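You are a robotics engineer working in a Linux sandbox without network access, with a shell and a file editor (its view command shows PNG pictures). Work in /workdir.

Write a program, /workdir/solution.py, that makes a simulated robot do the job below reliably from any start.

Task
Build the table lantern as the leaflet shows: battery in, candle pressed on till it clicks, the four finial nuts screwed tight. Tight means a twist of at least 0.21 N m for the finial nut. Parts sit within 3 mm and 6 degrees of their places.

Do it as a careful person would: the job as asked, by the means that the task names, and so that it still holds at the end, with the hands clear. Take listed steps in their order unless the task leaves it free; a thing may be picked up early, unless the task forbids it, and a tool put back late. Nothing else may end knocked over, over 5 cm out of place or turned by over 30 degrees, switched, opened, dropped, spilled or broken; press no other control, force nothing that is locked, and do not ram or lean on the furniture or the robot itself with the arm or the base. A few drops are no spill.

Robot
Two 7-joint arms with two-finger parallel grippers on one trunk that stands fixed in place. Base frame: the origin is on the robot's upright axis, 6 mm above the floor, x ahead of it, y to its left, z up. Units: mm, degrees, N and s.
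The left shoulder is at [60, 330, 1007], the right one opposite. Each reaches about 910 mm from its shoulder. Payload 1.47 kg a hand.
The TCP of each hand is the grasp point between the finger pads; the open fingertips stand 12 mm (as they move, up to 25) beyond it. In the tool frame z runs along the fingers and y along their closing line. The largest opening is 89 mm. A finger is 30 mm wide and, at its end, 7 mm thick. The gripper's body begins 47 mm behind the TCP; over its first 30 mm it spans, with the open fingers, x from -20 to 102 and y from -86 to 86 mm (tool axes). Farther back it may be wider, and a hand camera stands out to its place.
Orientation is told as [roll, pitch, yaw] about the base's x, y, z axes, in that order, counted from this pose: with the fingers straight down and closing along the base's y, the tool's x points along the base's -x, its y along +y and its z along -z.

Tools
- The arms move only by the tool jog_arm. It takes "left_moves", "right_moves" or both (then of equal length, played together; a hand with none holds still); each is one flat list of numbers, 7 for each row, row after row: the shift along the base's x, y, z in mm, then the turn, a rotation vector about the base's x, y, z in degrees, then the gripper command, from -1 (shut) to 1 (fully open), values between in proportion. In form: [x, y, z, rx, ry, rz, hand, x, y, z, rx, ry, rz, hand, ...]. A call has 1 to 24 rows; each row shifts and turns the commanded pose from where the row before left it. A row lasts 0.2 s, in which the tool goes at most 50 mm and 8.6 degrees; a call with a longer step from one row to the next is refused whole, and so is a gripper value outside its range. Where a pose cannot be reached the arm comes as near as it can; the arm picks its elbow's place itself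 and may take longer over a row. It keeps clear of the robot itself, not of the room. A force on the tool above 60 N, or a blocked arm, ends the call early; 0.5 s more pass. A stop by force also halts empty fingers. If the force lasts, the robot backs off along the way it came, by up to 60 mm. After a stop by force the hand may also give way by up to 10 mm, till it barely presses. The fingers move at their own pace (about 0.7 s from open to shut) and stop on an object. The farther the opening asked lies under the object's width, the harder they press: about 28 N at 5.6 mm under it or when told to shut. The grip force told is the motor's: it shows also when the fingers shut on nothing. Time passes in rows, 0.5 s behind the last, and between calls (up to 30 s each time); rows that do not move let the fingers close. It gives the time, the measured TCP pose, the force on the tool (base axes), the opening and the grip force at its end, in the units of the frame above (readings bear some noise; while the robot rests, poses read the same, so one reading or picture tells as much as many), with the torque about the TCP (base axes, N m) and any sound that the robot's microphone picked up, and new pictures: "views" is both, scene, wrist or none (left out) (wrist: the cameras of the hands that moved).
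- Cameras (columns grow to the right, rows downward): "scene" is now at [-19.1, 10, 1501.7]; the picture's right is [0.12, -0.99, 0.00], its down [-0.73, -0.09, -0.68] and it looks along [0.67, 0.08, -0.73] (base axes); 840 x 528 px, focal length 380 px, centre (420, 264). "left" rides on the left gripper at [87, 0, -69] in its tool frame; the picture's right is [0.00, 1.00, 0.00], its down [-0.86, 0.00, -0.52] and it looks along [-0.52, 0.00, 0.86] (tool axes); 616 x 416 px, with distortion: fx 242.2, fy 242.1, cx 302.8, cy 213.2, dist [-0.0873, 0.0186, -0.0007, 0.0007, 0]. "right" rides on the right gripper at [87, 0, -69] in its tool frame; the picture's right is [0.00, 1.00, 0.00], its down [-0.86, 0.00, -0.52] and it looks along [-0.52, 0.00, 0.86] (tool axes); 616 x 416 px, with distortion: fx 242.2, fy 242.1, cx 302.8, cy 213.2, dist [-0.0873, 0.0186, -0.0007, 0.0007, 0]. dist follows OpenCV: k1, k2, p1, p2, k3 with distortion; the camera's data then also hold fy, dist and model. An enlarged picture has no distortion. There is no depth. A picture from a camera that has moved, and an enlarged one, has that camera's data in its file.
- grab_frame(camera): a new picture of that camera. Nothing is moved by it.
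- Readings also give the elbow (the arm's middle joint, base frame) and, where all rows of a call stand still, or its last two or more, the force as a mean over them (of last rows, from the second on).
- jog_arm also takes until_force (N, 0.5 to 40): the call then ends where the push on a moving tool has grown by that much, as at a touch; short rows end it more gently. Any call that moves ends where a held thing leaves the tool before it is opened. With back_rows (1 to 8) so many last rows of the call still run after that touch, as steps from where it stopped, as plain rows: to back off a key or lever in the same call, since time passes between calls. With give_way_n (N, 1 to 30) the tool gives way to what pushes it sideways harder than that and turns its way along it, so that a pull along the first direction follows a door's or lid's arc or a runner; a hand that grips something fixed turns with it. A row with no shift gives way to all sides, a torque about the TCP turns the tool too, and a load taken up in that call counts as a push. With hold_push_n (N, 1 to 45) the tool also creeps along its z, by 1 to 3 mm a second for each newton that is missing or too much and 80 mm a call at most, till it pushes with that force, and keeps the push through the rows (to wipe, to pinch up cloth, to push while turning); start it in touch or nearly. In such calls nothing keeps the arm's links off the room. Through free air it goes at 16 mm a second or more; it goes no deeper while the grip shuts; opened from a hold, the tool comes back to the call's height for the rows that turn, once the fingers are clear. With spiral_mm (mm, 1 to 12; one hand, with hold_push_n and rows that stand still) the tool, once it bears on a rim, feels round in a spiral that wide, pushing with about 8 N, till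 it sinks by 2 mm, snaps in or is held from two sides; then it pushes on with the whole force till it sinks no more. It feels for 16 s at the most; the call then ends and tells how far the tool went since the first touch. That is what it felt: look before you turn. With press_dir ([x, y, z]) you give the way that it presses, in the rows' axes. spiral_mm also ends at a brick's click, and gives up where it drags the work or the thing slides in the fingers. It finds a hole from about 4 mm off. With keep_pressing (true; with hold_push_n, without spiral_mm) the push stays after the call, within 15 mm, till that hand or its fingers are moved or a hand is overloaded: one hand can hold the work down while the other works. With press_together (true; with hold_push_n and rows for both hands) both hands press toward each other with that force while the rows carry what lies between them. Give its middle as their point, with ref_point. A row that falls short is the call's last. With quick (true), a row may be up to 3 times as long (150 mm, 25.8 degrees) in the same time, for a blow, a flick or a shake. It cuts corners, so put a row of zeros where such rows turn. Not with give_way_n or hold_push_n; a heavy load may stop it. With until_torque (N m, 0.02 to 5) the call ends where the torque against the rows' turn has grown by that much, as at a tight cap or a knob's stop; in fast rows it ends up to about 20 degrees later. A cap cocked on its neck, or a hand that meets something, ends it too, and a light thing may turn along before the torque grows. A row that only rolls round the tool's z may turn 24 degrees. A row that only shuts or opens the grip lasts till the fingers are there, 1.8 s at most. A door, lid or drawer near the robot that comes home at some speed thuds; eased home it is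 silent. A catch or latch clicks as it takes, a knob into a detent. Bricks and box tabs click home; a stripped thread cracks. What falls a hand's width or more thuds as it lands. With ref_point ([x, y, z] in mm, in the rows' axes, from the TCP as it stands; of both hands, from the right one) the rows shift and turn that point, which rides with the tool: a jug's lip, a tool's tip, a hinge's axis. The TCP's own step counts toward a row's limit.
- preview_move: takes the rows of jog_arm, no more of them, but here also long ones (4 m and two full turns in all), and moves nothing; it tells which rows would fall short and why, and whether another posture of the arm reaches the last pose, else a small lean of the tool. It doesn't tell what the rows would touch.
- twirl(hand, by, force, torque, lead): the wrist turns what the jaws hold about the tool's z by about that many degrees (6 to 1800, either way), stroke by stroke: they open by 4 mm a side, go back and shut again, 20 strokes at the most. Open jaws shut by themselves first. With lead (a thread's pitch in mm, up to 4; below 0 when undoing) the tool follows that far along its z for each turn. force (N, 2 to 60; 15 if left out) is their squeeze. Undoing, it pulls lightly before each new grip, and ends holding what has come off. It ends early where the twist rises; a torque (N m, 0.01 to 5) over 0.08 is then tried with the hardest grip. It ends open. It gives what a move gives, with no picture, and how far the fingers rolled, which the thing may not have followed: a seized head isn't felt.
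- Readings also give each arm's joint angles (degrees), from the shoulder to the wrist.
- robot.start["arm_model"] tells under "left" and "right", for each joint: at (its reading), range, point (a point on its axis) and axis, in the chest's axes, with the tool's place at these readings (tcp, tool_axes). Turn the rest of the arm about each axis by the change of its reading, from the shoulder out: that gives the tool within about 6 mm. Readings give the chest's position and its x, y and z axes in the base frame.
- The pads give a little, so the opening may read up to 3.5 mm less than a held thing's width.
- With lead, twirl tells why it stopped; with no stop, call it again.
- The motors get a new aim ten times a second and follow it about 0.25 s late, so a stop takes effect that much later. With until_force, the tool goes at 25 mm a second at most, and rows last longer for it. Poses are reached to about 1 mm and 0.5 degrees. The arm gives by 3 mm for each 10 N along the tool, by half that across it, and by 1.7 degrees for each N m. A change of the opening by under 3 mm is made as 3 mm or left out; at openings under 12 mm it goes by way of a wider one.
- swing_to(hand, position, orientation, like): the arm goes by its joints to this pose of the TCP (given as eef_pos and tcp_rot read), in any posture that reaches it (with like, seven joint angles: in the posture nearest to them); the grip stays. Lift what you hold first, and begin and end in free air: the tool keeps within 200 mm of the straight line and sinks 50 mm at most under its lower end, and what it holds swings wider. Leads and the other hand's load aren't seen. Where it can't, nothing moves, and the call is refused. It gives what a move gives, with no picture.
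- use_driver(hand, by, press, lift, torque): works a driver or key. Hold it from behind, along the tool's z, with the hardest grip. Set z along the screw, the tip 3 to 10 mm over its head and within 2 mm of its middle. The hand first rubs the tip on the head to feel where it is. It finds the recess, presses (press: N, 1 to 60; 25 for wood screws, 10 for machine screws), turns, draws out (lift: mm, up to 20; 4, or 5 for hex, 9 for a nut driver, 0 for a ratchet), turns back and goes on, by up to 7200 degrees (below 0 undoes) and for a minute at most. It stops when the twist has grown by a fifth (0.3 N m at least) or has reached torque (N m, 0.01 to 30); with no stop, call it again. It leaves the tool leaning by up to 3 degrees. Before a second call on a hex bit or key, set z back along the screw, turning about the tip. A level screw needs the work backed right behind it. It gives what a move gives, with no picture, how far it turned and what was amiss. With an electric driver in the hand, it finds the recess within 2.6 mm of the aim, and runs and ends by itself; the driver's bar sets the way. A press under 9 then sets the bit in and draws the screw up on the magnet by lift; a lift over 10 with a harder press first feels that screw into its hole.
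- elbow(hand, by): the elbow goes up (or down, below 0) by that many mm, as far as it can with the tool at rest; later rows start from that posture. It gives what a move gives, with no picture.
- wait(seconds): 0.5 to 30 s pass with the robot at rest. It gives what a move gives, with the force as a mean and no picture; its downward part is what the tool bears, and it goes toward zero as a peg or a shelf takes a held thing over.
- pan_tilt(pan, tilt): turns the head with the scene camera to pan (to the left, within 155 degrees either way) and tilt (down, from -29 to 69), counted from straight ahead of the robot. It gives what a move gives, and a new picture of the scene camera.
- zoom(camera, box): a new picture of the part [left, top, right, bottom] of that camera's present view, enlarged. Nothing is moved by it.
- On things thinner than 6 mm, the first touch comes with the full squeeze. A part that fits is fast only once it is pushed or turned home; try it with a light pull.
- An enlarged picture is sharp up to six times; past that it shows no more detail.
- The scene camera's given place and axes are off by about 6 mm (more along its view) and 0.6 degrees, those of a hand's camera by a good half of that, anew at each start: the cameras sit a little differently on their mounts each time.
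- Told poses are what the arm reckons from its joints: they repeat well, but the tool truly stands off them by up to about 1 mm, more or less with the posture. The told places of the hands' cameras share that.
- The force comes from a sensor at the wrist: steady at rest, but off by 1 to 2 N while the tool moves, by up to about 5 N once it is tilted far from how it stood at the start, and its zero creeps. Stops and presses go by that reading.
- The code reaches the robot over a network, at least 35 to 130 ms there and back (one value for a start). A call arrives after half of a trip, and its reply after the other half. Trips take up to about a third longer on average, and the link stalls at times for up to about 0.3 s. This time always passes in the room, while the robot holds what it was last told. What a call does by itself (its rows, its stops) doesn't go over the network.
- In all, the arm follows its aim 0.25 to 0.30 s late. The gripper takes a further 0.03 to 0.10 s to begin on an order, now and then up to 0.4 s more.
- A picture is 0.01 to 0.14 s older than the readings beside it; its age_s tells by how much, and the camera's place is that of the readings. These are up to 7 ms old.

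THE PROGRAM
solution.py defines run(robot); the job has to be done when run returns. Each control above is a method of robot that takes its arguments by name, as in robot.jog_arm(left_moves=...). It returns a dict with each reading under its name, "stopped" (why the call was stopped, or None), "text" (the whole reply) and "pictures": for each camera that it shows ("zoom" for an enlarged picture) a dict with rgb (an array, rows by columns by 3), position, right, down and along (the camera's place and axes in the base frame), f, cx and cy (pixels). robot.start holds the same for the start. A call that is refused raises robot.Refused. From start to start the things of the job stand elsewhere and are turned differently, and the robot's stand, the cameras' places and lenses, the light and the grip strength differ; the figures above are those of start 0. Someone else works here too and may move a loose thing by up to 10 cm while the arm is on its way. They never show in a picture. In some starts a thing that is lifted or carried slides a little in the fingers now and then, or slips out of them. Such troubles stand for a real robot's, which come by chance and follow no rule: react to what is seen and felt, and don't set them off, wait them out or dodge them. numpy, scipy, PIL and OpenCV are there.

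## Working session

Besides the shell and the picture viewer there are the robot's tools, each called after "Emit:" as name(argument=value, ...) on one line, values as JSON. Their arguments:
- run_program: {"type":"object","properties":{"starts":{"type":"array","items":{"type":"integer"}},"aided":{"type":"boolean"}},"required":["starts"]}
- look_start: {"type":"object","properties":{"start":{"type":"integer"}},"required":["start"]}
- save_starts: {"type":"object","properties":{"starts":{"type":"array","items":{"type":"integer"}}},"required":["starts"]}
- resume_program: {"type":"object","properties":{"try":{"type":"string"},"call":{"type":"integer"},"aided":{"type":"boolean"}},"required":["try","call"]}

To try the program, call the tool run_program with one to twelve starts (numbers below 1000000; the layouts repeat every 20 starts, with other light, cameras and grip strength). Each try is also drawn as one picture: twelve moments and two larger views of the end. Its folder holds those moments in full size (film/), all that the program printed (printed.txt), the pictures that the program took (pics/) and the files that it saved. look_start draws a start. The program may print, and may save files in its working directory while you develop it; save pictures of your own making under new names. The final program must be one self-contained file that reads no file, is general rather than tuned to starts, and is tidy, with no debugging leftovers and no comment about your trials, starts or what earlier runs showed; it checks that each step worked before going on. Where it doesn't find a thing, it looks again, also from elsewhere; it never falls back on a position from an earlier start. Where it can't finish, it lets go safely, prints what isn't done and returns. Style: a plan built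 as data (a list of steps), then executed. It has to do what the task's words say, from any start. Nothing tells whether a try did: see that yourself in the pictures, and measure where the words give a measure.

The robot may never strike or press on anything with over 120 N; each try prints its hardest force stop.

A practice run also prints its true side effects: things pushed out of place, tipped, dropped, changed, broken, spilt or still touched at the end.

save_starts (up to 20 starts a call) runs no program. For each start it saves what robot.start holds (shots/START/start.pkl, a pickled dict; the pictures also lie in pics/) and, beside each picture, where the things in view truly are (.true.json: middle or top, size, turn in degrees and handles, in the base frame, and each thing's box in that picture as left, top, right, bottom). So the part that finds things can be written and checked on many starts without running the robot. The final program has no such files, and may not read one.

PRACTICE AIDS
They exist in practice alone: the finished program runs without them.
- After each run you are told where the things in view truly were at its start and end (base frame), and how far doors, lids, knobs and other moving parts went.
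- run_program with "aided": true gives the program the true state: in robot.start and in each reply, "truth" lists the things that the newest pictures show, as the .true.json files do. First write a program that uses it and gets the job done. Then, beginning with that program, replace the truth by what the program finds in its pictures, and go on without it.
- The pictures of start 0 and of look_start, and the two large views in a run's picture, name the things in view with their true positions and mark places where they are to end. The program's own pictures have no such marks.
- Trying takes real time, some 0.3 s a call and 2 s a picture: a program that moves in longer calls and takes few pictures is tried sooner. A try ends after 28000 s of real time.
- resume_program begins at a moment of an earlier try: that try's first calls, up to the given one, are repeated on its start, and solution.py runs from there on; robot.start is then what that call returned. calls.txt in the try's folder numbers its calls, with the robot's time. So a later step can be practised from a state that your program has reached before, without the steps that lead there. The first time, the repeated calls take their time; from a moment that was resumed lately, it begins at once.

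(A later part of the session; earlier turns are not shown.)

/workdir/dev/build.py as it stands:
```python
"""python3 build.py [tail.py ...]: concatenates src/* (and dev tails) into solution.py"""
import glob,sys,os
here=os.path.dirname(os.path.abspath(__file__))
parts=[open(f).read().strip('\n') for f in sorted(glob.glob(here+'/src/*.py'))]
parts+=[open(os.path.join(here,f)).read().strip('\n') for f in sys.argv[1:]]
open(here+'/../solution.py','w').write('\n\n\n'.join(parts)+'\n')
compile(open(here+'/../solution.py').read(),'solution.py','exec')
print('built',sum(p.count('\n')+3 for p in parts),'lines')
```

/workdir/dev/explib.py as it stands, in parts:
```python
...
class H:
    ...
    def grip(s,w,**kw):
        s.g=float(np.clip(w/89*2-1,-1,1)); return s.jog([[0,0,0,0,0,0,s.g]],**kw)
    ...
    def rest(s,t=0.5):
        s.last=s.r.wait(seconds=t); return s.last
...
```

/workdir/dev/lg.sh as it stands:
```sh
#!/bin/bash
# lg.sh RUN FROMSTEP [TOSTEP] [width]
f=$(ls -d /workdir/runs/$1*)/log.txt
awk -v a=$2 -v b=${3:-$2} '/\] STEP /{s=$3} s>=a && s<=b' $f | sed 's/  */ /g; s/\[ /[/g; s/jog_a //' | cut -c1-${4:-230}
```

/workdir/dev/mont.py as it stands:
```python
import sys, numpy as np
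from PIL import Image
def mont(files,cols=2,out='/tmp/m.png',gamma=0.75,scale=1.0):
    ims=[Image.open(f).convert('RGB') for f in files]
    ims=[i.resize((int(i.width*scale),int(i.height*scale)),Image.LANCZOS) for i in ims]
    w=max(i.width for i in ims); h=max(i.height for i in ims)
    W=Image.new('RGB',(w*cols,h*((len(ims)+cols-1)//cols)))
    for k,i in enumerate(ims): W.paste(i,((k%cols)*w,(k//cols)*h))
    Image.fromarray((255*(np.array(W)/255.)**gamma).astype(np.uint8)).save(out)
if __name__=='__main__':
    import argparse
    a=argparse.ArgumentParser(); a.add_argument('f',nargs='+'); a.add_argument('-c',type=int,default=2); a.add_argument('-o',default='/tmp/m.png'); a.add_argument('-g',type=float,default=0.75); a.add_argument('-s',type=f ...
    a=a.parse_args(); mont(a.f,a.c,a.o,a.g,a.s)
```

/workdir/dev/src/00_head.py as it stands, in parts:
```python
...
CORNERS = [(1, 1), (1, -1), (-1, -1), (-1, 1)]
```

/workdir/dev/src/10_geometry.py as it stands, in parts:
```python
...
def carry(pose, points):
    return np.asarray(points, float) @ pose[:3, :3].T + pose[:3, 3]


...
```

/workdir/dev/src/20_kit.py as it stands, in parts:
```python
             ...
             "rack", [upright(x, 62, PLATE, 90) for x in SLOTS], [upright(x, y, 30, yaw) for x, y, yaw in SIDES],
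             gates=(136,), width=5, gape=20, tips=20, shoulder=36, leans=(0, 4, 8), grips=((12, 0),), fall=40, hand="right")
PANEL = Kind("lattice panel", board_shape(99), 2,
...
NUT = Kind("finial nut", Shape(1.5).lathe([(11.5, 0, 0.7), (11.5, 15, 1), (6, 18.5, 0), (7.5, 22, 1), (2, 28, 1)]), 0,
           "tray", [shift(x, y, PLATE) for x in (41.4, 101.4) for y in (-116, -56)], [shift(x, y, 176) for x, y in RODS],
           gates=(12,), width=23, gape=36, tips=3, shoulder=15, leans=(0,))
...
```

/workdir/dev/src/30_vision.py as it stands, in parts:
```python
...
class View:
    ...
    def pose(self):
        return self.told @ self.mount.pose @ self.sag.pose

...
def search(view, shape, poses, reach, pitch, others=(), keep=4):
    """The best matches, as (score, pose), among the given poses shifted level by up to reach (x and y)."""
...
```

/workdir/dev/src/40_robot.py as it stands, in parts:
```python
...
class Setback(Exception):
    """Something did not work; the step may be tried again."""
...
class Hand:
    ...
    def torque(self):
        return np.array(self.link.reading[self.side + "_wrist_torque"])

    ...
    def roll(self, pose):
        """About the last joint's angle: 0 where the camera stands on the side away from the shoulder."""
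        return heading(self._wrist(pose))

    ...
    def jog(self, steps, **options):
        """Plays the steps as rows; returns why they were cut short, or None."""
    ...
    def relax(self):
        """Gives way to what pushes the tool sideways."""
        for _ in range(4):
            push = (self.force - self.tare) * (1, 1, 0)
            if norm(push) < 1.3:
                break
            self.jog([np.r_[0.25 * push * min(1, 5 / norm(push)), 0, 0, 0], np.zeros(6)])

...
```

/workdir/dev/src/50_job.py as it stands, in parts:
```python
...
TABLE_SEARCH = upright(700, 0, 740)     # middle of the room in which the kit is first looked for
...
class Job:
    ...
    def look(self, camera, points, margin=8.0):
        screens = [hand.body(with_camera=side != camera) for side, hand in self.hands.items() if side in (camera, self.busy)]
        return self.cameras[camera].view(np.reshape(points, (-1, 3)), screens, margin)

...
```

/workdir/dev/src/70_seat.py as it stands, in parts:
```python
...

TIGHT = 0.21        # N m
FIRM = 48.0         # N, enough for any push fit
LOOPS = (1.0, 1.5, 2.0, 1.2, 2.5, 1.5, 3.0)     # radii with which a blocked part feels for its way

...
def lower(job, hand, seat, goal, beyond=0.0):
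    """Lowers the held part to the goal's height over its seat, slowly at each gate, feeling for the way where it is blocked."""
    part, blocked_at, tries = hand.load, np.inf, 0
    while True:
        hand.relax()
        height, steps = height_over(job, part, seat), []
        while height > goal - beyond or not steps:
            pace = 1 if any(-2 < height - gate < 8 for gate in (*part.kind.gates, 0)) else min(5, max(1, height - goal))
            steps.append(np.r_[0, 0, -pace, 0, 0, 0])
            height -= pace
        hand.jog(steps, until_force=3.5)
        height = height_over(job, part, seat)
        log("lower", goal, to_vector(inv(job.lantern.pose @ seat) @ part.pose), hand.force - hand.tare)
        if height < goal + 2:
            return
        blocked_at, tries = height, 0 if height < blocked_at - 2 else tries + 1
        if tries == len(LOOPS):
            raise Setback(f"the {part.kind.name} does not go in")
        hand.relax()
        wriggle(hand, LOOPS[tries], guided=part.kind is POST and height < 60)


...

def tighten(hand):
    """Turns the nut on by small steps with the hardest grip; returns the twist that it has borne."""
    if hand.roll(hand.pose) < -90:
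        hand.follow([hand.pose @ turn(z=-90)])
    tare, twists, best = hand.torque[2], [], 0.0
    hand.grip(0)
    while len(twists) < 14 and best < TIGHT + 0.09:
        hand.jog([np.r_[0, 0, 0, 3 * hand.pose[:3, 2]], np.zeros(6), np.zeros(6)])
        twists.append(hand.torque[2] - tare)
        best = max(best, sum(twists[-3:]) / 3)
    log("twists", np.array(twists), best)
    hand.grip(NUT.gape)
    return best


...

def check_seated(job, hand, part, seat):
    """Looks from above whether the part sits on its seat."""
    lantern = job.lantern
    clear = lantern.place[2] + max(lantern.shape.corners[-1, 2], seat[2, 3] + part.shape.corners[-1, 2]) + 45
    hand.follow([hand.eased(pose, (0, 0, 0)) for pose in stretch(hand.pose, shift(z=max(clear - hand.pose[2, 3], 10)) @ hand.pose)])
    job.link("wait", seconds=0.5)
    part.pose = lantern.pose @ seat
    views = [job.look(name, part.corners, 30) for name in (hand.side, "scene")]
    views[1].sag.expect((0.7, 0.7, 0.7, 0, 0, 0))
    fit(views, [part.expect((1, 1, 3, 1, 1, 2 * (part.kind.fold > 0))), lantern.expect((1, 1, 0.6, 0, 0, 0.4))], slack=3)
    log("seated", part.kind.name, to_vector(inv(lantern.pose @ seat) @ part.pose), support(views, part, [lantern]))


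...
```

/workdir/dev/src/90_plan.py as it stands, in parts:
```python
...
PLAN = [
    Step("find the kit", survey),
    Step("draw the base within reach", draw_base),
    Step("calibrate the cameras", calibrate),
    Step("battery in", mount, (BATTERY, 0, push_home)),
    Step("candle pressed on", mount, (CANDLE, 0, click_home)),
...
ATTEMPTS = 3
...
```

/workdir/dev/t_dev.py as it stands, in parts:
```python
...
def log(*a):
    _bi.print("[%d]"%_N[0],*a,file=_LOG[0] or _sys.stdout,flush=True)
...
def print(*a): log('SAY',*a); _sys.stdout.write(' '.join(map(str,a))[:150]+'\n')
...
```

```bash
cd /workdir; dev/lg.sh 023_start2 11 11 | grep -E '^\[(51[1-4])\]'; dev/lg.sh 023_start2 9 9 | grep -E '^\[(45[6-9]|46[0-4])\]'; for s in 3 4; do dev/lg.sh 023_start$s 9 16 | grep -E "lower|STEP|seated"; done; ls runs/023_start2/film; ls runs/023_start2/pics | tail -8; python3 dev/mont.py $(ls runs/023_start2/pics/*.png | tail -2) -c 2 -g 0.6 -s 1.2
```

```text
[511] . r 1 [0. 0. 0.] t 685.1 [601.9, -23.9, 953.6] [-0.4, -3.4, -175.5] F [-0.5, -0.1, -0.3] w 4.8 
[511] aimed [-0.13 -0.26 138.22 0.1 -0.04 0.26]
[512] . r 24 [0. 0. -100.] {'until_force': 3.5} t 690.5 [601.4, -23.6, 862.9] [-0.4, -3.4, -175.4] F [-0.4, -0.4, 0.5] w 4.8 STOP 24 (right hand): on the row's line, as far along as the tool got
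[512] lower 13 [-0.6 0.05 47.52 0.1 -0.04 0.36] [0.1 -0.3 0.8]
[513] . r 11 [0. 0. -2.] t 693.3 [602.1, -23.7, 862.7] [-0.6, -3.1, -175.5] F [-0.6, -0.2, 3.5] w 4.8 
[514] . r 7 [0. 0. -34.2] {'until_force': 3.5} t 694.4 [602.1, -23.7, 862.8] [-0.6, -3.2, -175.5] F [-1.0, -0.2, 1.1] w 4.8 STOP 2 (right hand): on the row's line, as far along as the tool got
[514] lower 13 [0.25 0.08 47.37 0.3 -0.24 0.25] [-0.5 -0.1 1.4]
[456] . r 2 [-0.2 -0.2 0.1] t 602.5 [637.9, 19.8, 952.6] [1.2, -0.7, 94.9] F [-0.2, 0.1, -0.2] w 4.8 
[456] aimed [-0.38 0.37 138.24 -0.3 0.34 -0.23]
[457] . r 24 [0. 0. -100.] {'until_force': 3.5} t 608.0 [637.5, 19.3, 861.4] [1.3, -0.7, 94.9] F [-0.2, 0.2, 0.6] w 4.8 STOP 24 (right hand): on the row's line, as far along as the tool got
[457] lower 13 [0.09 -0.15 47.04 -0.4 0.34 -0.23] [0. 0.1 0.8]
[458] . r 11 [0. 0. -2.] t 610.8 [637.5, 19.7, 861.2] [0.8, -0.5, 95.0] F [0.0, 1.0, 3.4] w 4.8 
[459] . r 7 [0. 0. -33.8] {'until_force': 3.5} t 611.8 [637.3, 19.6, 859.6] [1.0, -0.3, 95.0] F [0.1, -0.3, -0.8] w 4.8 STOP 2 (right hand): on the row's line, as far along as the tool got
[459] lower 13 [0.08 -0.11 45.15 -0.09 -0.06 -0.13] [0.3 -0.4 -0.6]
[460] . r 11 [0. 0. -2.] t 614.6 [637.2, 18.7, 859.4] [1.3, -0.5, 94.8] F [0.5, -0.3, -0.1] w 4.8 
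[461] . r 7 [0. 0. -32.] {'until_force': 3.5} t 616.8 [637.3, 19.9, 829.7] [1.2, -0.1, 94.9] F [0.2, 1.3, -0.5] w 4.8 STOP 7 (right hand): on the row's line, as far along as the tool got
[461] lower 13 [-0.06 -0.22 15.21 -0.29 -0.26 -0.23] [0.4 1.2 -0.3]
[462] . r 11 [0. 0. -2.] t 619.6 [637.3, 20.2, 828.5] [0.8, -0.3, 94.8] F [0.9, 2.4, -0.6] w 4.8 
[463] . r 2 [0.3 0.6 0. ] t 620.6 [637.4, 20.2, 828.5] [0.8, -0.3, 94.8] F [0.0, 0.5, 0.1] w 4.8 
[464] . r 1 [0. 0. -1.1] {'until_force': 3.5} t 621.4 [637.4, 20.2, 827.7] [0.9, -0.3, 94.8] F [0.4, 0.5, 0.2] w 4.8 
[464] lower 13 [-0.51 0.16 13.25 0.01 -0.06 -0.33] [0.6 0.4 0.4]
[403] STEP 9 skirt board 1 t 564.2 cpu 33 real 613
[433] lower 13 [-0.18 -0.61 12.86 0.43 -0.17 -0.28] [-1.1 -2.1 0.9]
[438] seated skirt board [-0.59 -0.24 -0.44 -0.04 0.32 -0.34] 0.9140927109102185
[438] STEP 10 skirt board 2 t 614.5 cpu 34 real 667
[458] lower 13 [0.03 0.85 12.93 0.44 -0.41 0.3 ] [-0.3 0.4 -0.1]
[463] seated skirt board [0.57 0.49 -5.01 0.05 -0.07 -0.09] 0.8608998097420945
[463] STEP 11 skirt board 3 t 650.3 cpu 36 real 707
[490] lower 13 [-0.35 0.66 23.12 -0.08 0.21 -0.18] [0. 0.1 0. ]
[492] lower 13 [-0.3 0.4 17.58 0.02 0.01 0.02] [-2.8 -0.9 0.2]
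[496] lower 13 [-1.53 -0.23 13.28 0.02 0.01 -0.08] [0.4 0. 0.2]
[501] seated skirt board [0.07 -0.01 -5.38 0.16 -0.05 0.15] 0.8800002231001283
[501] STEP 12 skirt board 4 t 703.1 cpu 37 real 783
[520] lower 13 [-0.27 0.05 12.17 -0.11 -0.12 -0.03] [0. 0.1 0.2]
[525] seated skirt board [-0.55 0.77 -0.68 -0.06 0.25 -0.08] 0.9246121514335848
[525] STEP 13 lattice panel 1 t 736.7 cpu 38 real 821
[554] lower 0 [0.24 0. 0.23 -0.04 0.05 -0.02] [0.1 0.1 0.9]
[559] seated lattice panel [-0.14 -0.71 -0.09 -0.47 0.07 -0.24] 0.9621441909818178
[559] STEP 14 lattice panel 2 t 788.8 cpu 39 real 874
[585] lower 0 [-0.35 0.75 -0.21 -0.03 -0.15 0.22] [0.1 -0.1 0.9]
[590] seated lattice panel [1.44 1.55 1.55 0.6 0.07 0.02] 0.8670151837560125
[590] STEP 15 lattice panel 3 t 835.1 cpu 40 real 919
[610] lower 0 [-0.11 0.28 -0.13 -0.01 0.13 0.07] [0.1 -0.3 0.9]
[615] seated lattice panel [-0.93 -1.57 1.5 -1.28 -0.66 -0.1 ] 0.8042802839905342
[615] STEP 16 lattice panel 4 t 870.7 cpu 42 real 957
[643] lower 0 [0.17 -0.11 -0.03 -0.21 -0.11 0.13] [0. -0.3 0.7]
[648] seated lattice panel [0.13 -0.09 -0.38 -0.26 0.11 -0.02] 0.9588303466816472
[391] STEP 9 skirt board 1 t 530.5 cpu 34 real 586
[417] lower 13 [-0.81 -0.21 11.71 0.08 -0.17 -0.1 ] [0.3 0.1 0. ]
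[422] seated skirt board [-0.12 -0.27 -0.34 -0.65 -0.48 0.1 ] 0.9056764758132712
[422] STEP 10 skirt board 2 t 580.1 cpu 35 real 644
[449] lower 13 [-1.27 0.27 14.46 -0.11 0.27 0.26] [-2.1 -1.1 0.7]
[454] seated skirt board [0.62 -0.09 -4.41 -0.48 0.03 0.04] 0.9318941768282566
[454] STEP 11 skirt board 3 t 625.6 cpu 36 real 692
[477] lower 13 [0.48 -0.19 12.41 -0.02 -0.09 -0.08] [-0.1 -0.2 0. ]
[482] seated skirt board [-0.67 0.24 -6.56 -0.08 0.08 -0.35] 0.9165178816505843
[482] STEP 12 skirt board 4 t 664.6 cpu 37 real 742
[512] lower 13 [-0.03 0.37 11.93 0.09 -0.18 -0.03] [0. -0.1 0.3]
[517] seated skirt board [-0.75 0.16 -0.44 -0.34 0.6 0.17] 0.87237158207412
[517] STEP 13 lattice panel 1 t 717.8 cpu 38 real 809
[538] lower 0 [0.51 -0.55 0.03 -0.09 0.05 0.23] [-0.1 0. 0.7]
[543] seated lattice panel [0.16 -0.47 0.01 -0.31 0.1 0.04] 0.9696554308230804
[543] STEP 14 lattice panel 2 t 753.3 cpu 40 real 848
[564] lower 0 [0.42 0.52 -0.05 0.07 -0.1 -0.15] [0. 0.1 1.1]
[569] seated lattice panel [0.28 0.74 3.18 0.34 -0.21 -0.08] 0.8310903751552682
[569] STEP 15 lattice panel 3 t 790.0 cpu 41 real 895
[592] lower 0 [-0.13 0.35 -0.6 -0.3 0.05 0.3 ] [0. 0. 0.7]
[597] seated lattice panel [-0.08 -1.14 -0.04 -0.97 0.48 0.27] 0.8183261391846743
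[597] STEP 16 lattice panel 4 t 830.0 cpu 42 real 943
[620] lower 0 [0.15 -0.45 0.36 0.11 -0.2 0.04] [-0.2 -0.2 0.9]
[625] seated lattice panel [-0.07 -0.78 -0.15 -0.16 0.16 -0.26] 0.9404671245018215
00_0s.png
01_34s.png
02_57s.png
03_93s.png
04_132s.png
05_176s.png
06_246s.png
07_306s.png
08_421s.png
09_587s.png
10_654s.png
11_719s.png
557_zoom.json
557_zoom.png
558_zoom.json
558_zoom.png
578_scene.json
578_scene.png
579_right.json
579_right.png
```

View /workdir/runs/023_start2/film.png

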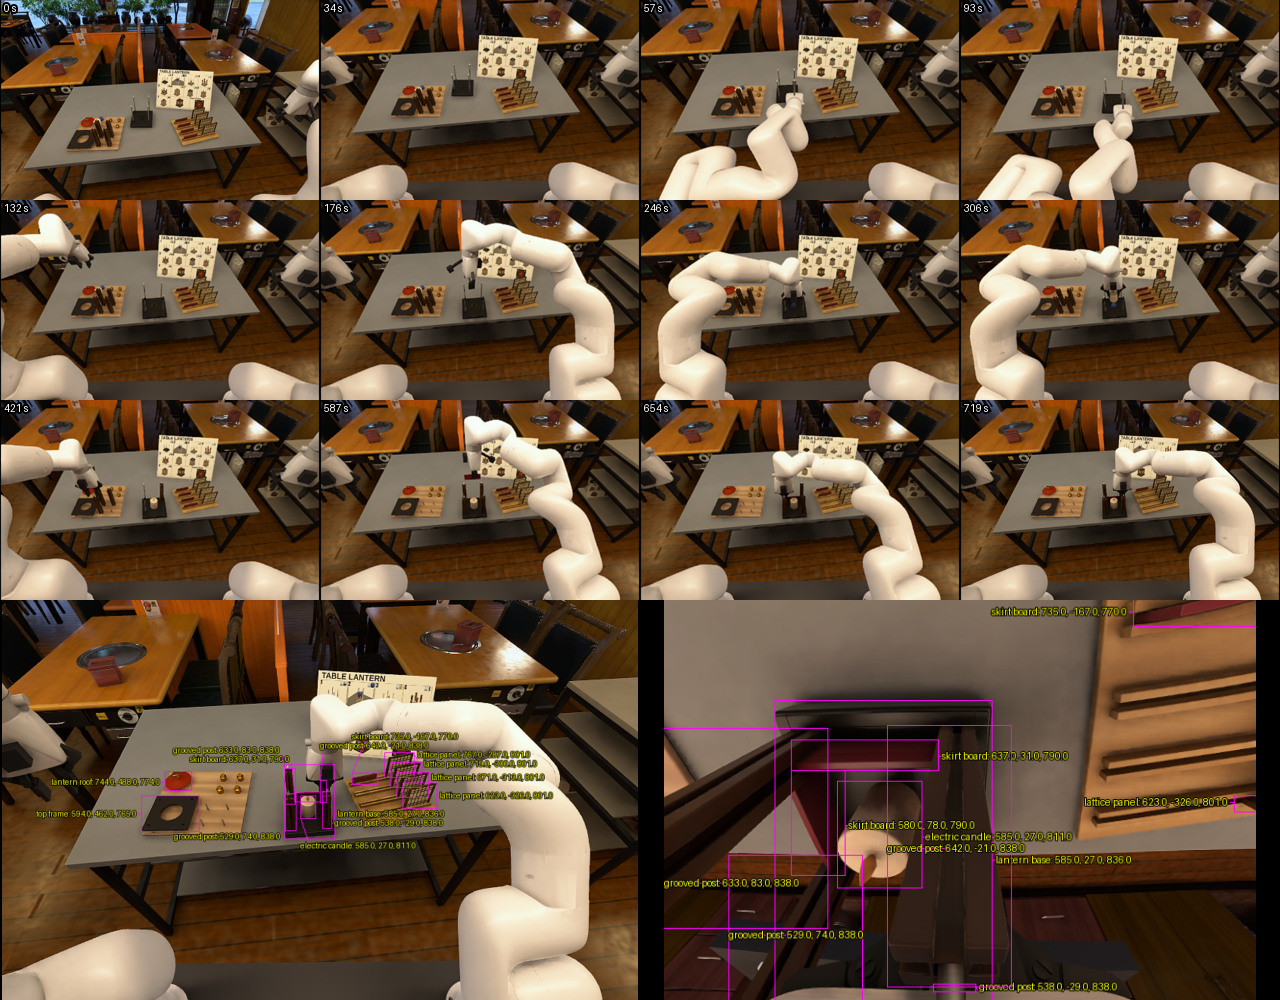

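```bash
cd /workdir; cat > dev/slides.py <<'E'
import sys,re,glob,numpy as np
for d in sorted(sum([glob.glob('/workdir/runs/'+a+'*') for a in sys.argv[1:]],[])):
    out=[];first=False;step=None
    for l in open(d+'/log.txt'):
        if '] STEP ' in l: step=int(l.split()[2]); first=True
        if step is None or step<3: continue
        m=re.search(r'\] (fit|track) (\w+) .*moved \[(.*)\]',l)
        if m:
            v=np.array(m[3].split(),float)
            if m[1]=='fit' and first and m[2]!='lantern':
                first=False
                if np.linalg.norm(v[:3])>2.2 or np.linalg.norm(v[3:])>1.5: out.append(f'slide {step} {m[2]} {v.round(1)}')
            elif m[1]=='track' and np.linalg.norm(v[:3])>3.5 or m[2]=='lantern' and np.linalg.norm(v[:3])>3: out.append(f'moved {step} {m[2]} {v.round(1)}')
        if 'SAY' in l or 'thud' in l or 'crack' in l: out.append(f'{step} '+re.sub(r'\s+',' ',l)[:110])
    print(d.split('/')[-1],'last step',step); print('\n'.join('   '+re.sub(r'\s+',' ',o) for o in out))
E
python3 dev/slides.py 018 022 023
```

```text
018_start1 last step 23
   23 [831] SAY The lantern is built. 
022_start2 last step 3
   3 [155] . jog_a l 18 [-185.8 -380.8 181.8] t 251.6 [610.8, 75.4, 980.0] [0.0, 0.3, -178.7] F [0.1, 0.3, 0.1] w 0
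   3 [155] SAY battery in: the left hand was stopped on its way: stopped in row 16 (left hand): the held thing left
   3 [158] SAY Not done: battery in; candle pressed on; post 1; post 2; post 3; post 4; skirt board 1; skirt board 
022_start3 last step 6
   6 [262] SAY post 2: the post sticks on its way down 
   6 [265] SAY Not done: post 2; post 3; post 4; skirt board 1; skirt board 2; skirt board 3; skirt board 4; lattic
022_start4 last step 3
   3 [132] SAY battery in: jog_arm was refused: row 1 steps farther than a row can; nothing moved 
   3 [135] SAY Not done: battery in; candle pressed on; post 1; post 2; post 3; post 4; skirt board 1; skirt board 
022_start5 last step 6
   6 [274] SAY post 2: the post sticks on its way down 
   6 [277] SAY Not done: post 2; post 3; post 4; skirt board 1; skirt board 2; skirt board 3; skirt board 4; lattic
022_start6 last step 6
   6 [263] SAY post 2: the post sticks on its way down 
   6 [266] SAY Not done: post 2; post 3; post 4; skirt board 1; skirt board 2; skirt board 3; skirt board 4; lattic
022_start7 last step 3
   3 [129] SAY battery in: jog_arm was refused: row 1 steps farther than a row can; nothing moved 
   3 [132] SAY Not done: battery in; candle pressed on; post 1; post 2; post 3; post 4; skirt board 1; skirt board 
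022_start8 last step 3
   3 [140] SAY battery in: jog_arm was refused: row 1 steps farther than a row can; nothing moved 
   3 [143] SAY Not done: battery in; candle pressed on; post 1; post 2; post 3; post 4; skirt board 1; skirt board 
022_start9 last step 6
   slide 6 post [-0. 0.1 -3.2 0. -0.4 0. ]
   6 [276] SAY post 2: the post sticks on its way down 
   6 [279] SAY Not done: post 2; post 3; post 4; skirt board 1; skirt board 2; skirt board 3; skirt board 4; lattic
023_start2 last step 11
   slide 11 board [ 1.4 0.3 -1.6 -0.6 -3.3 0. ]
   11 [526] SAY skirt board 3: the skirt board does not go in 
   11 [529] SAY Not done: skirt board 3; skirt board 4; lattice panel 1; lattice panel 2; lattice panel 3; lattice p
023_start3 last step 23
   23 [869] SAY The lantern is built. 
023_start4 last step 23
   slide 17 frame [-0.4 -2.3 -0.3 -0.1 0. -0.1]
   18 [754] SAY finial nut 1 tight: the nut does not get tight 
   19 [861] SAY finial nut 2 tight: the nut does not get tight 
   20 [977] SAY finial nut 3 tight: the nut does not get tight 
   23 [1089] SAY The lantern is built. 
023_start6 last step 11
   11 [516] SAY skirt board 3: the skirt board does not go in 
   11 [519] SAY Not done: skirt board 3; skirt board 4; lattice panel 1; lattice panel 2; lattice panel 3; lattice p
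```

```bash
cd /workdir/dev; python3 - <<'E'
import re
p='src/70_seat.py'; s=open(p).read()
s=s.replace('''        if height < goal + 2:
            return
''','''        if height < max(goal + 2, part.kind.fall):
            return
''')
a=s.index('def tighten'); b=s.index('def check_seated')
s=s[:a]+'''def twist(hand, brisk):
    """Turns the nut on with the hardest grip, at last by small steps; returns the most that it has borne."""
    axis, back = hand.pose[:3, 2], min(hand.roll(hand.pose) - 30, 0)
    hand.jog([np.r_[0, 0, 0, back / 10 * axis]] * 10 + [np.zeros(6)])
    tare, twists = hand.torque[2], [0.0]
    hand.grip(0)
    hand.relax()
    hand.jog([np.r_[0, 0, 0, 23 * axis]] * 4 * brisk)
    while len(twists) < 17 and sum(twists[-2:]) / 2 < SNUG:
        hand.jog([np.r_[0, 0, 0, 3 * axis], np.zeros(6), np.zeros(6)])
        twists.append(hand.torque[2] - tare)
    log("twists", np.array(twists))
    hand.grip(NUT.gape)
    return max(twists)


def screw_home(job, hand, seat, fall):
    """Runs the nut down its thread and tightens it. Where the pads slip early, brisk strokes take it further."""
    lower(job, hand, seat, NUT.gates[0] - 4, beyond=4)
    hand.load, hand.asked = None, NUT.gape
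    for _ in range(3):
        if job.link("twirl", hand=hand.side, by=1800, force=20, torque=0.12, lead=1.0)["stopped"]:
            break
    most = twist(hand, brisk=False)
    for stroke in range(6):
        if most >= (SNUG if stroke < 2 else TIGHT + 0.02):
            return
        most = max(most, twist(hand, brisk=True))
    if most < TIGHT:
        raise Setback("the nut does not get tight")


'''+s[b:]
s=s.replace('TIGHT = 0.21        # N m\n','TIGHT = 0.21        # N m\nSNUG = 0.29         # N m, the twist aimed at\n')
open(p,'w').write(s)
p='src/20_kit.py'; s=open(p).read()
s=s.replace('grips=((12, 0),), fall=40','grips=((11, 0),), fall=52')
open(p,'w').write(s)
E
cat > c_stats.py <<'E'
_p0=perform
def perform(job,step):
    global ATTEMPTS
    i=PLAN.index(step); ATTEMPTS=3 if i<3 else 1
    ok=_p0(job,step)
    if not ok and i>=3:
        job.link('wait',seconds=1.0)
        for n in ('scene',job.busy or 'left'): job.link('grab_frame',camera=n)
        h=job.hands[job.busy or 'left']
        if h.opening>3 and h.load is not None: return False
        h.load=None; h.grip(30); job.rest(); job.look('scene',carry(TABLE_SEARCH,[(250*i,500*j,0) for i,j in CORNERS]))
        return True
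    return ok
def _short(job,hand,seat,fall):
    lower(job, hand, seat, NUT.gates[0] - 4, beyond=4)
for _s in PLAN[19:22]: _s.arguments=(*_s.arguments[:2],_short)
E
python3 build.py t_dev.py c_stats.py; rm -rf ../runs/02[4-9]_*/{pics,film,rec.pkl}
```

```text
built 1597 lines
```

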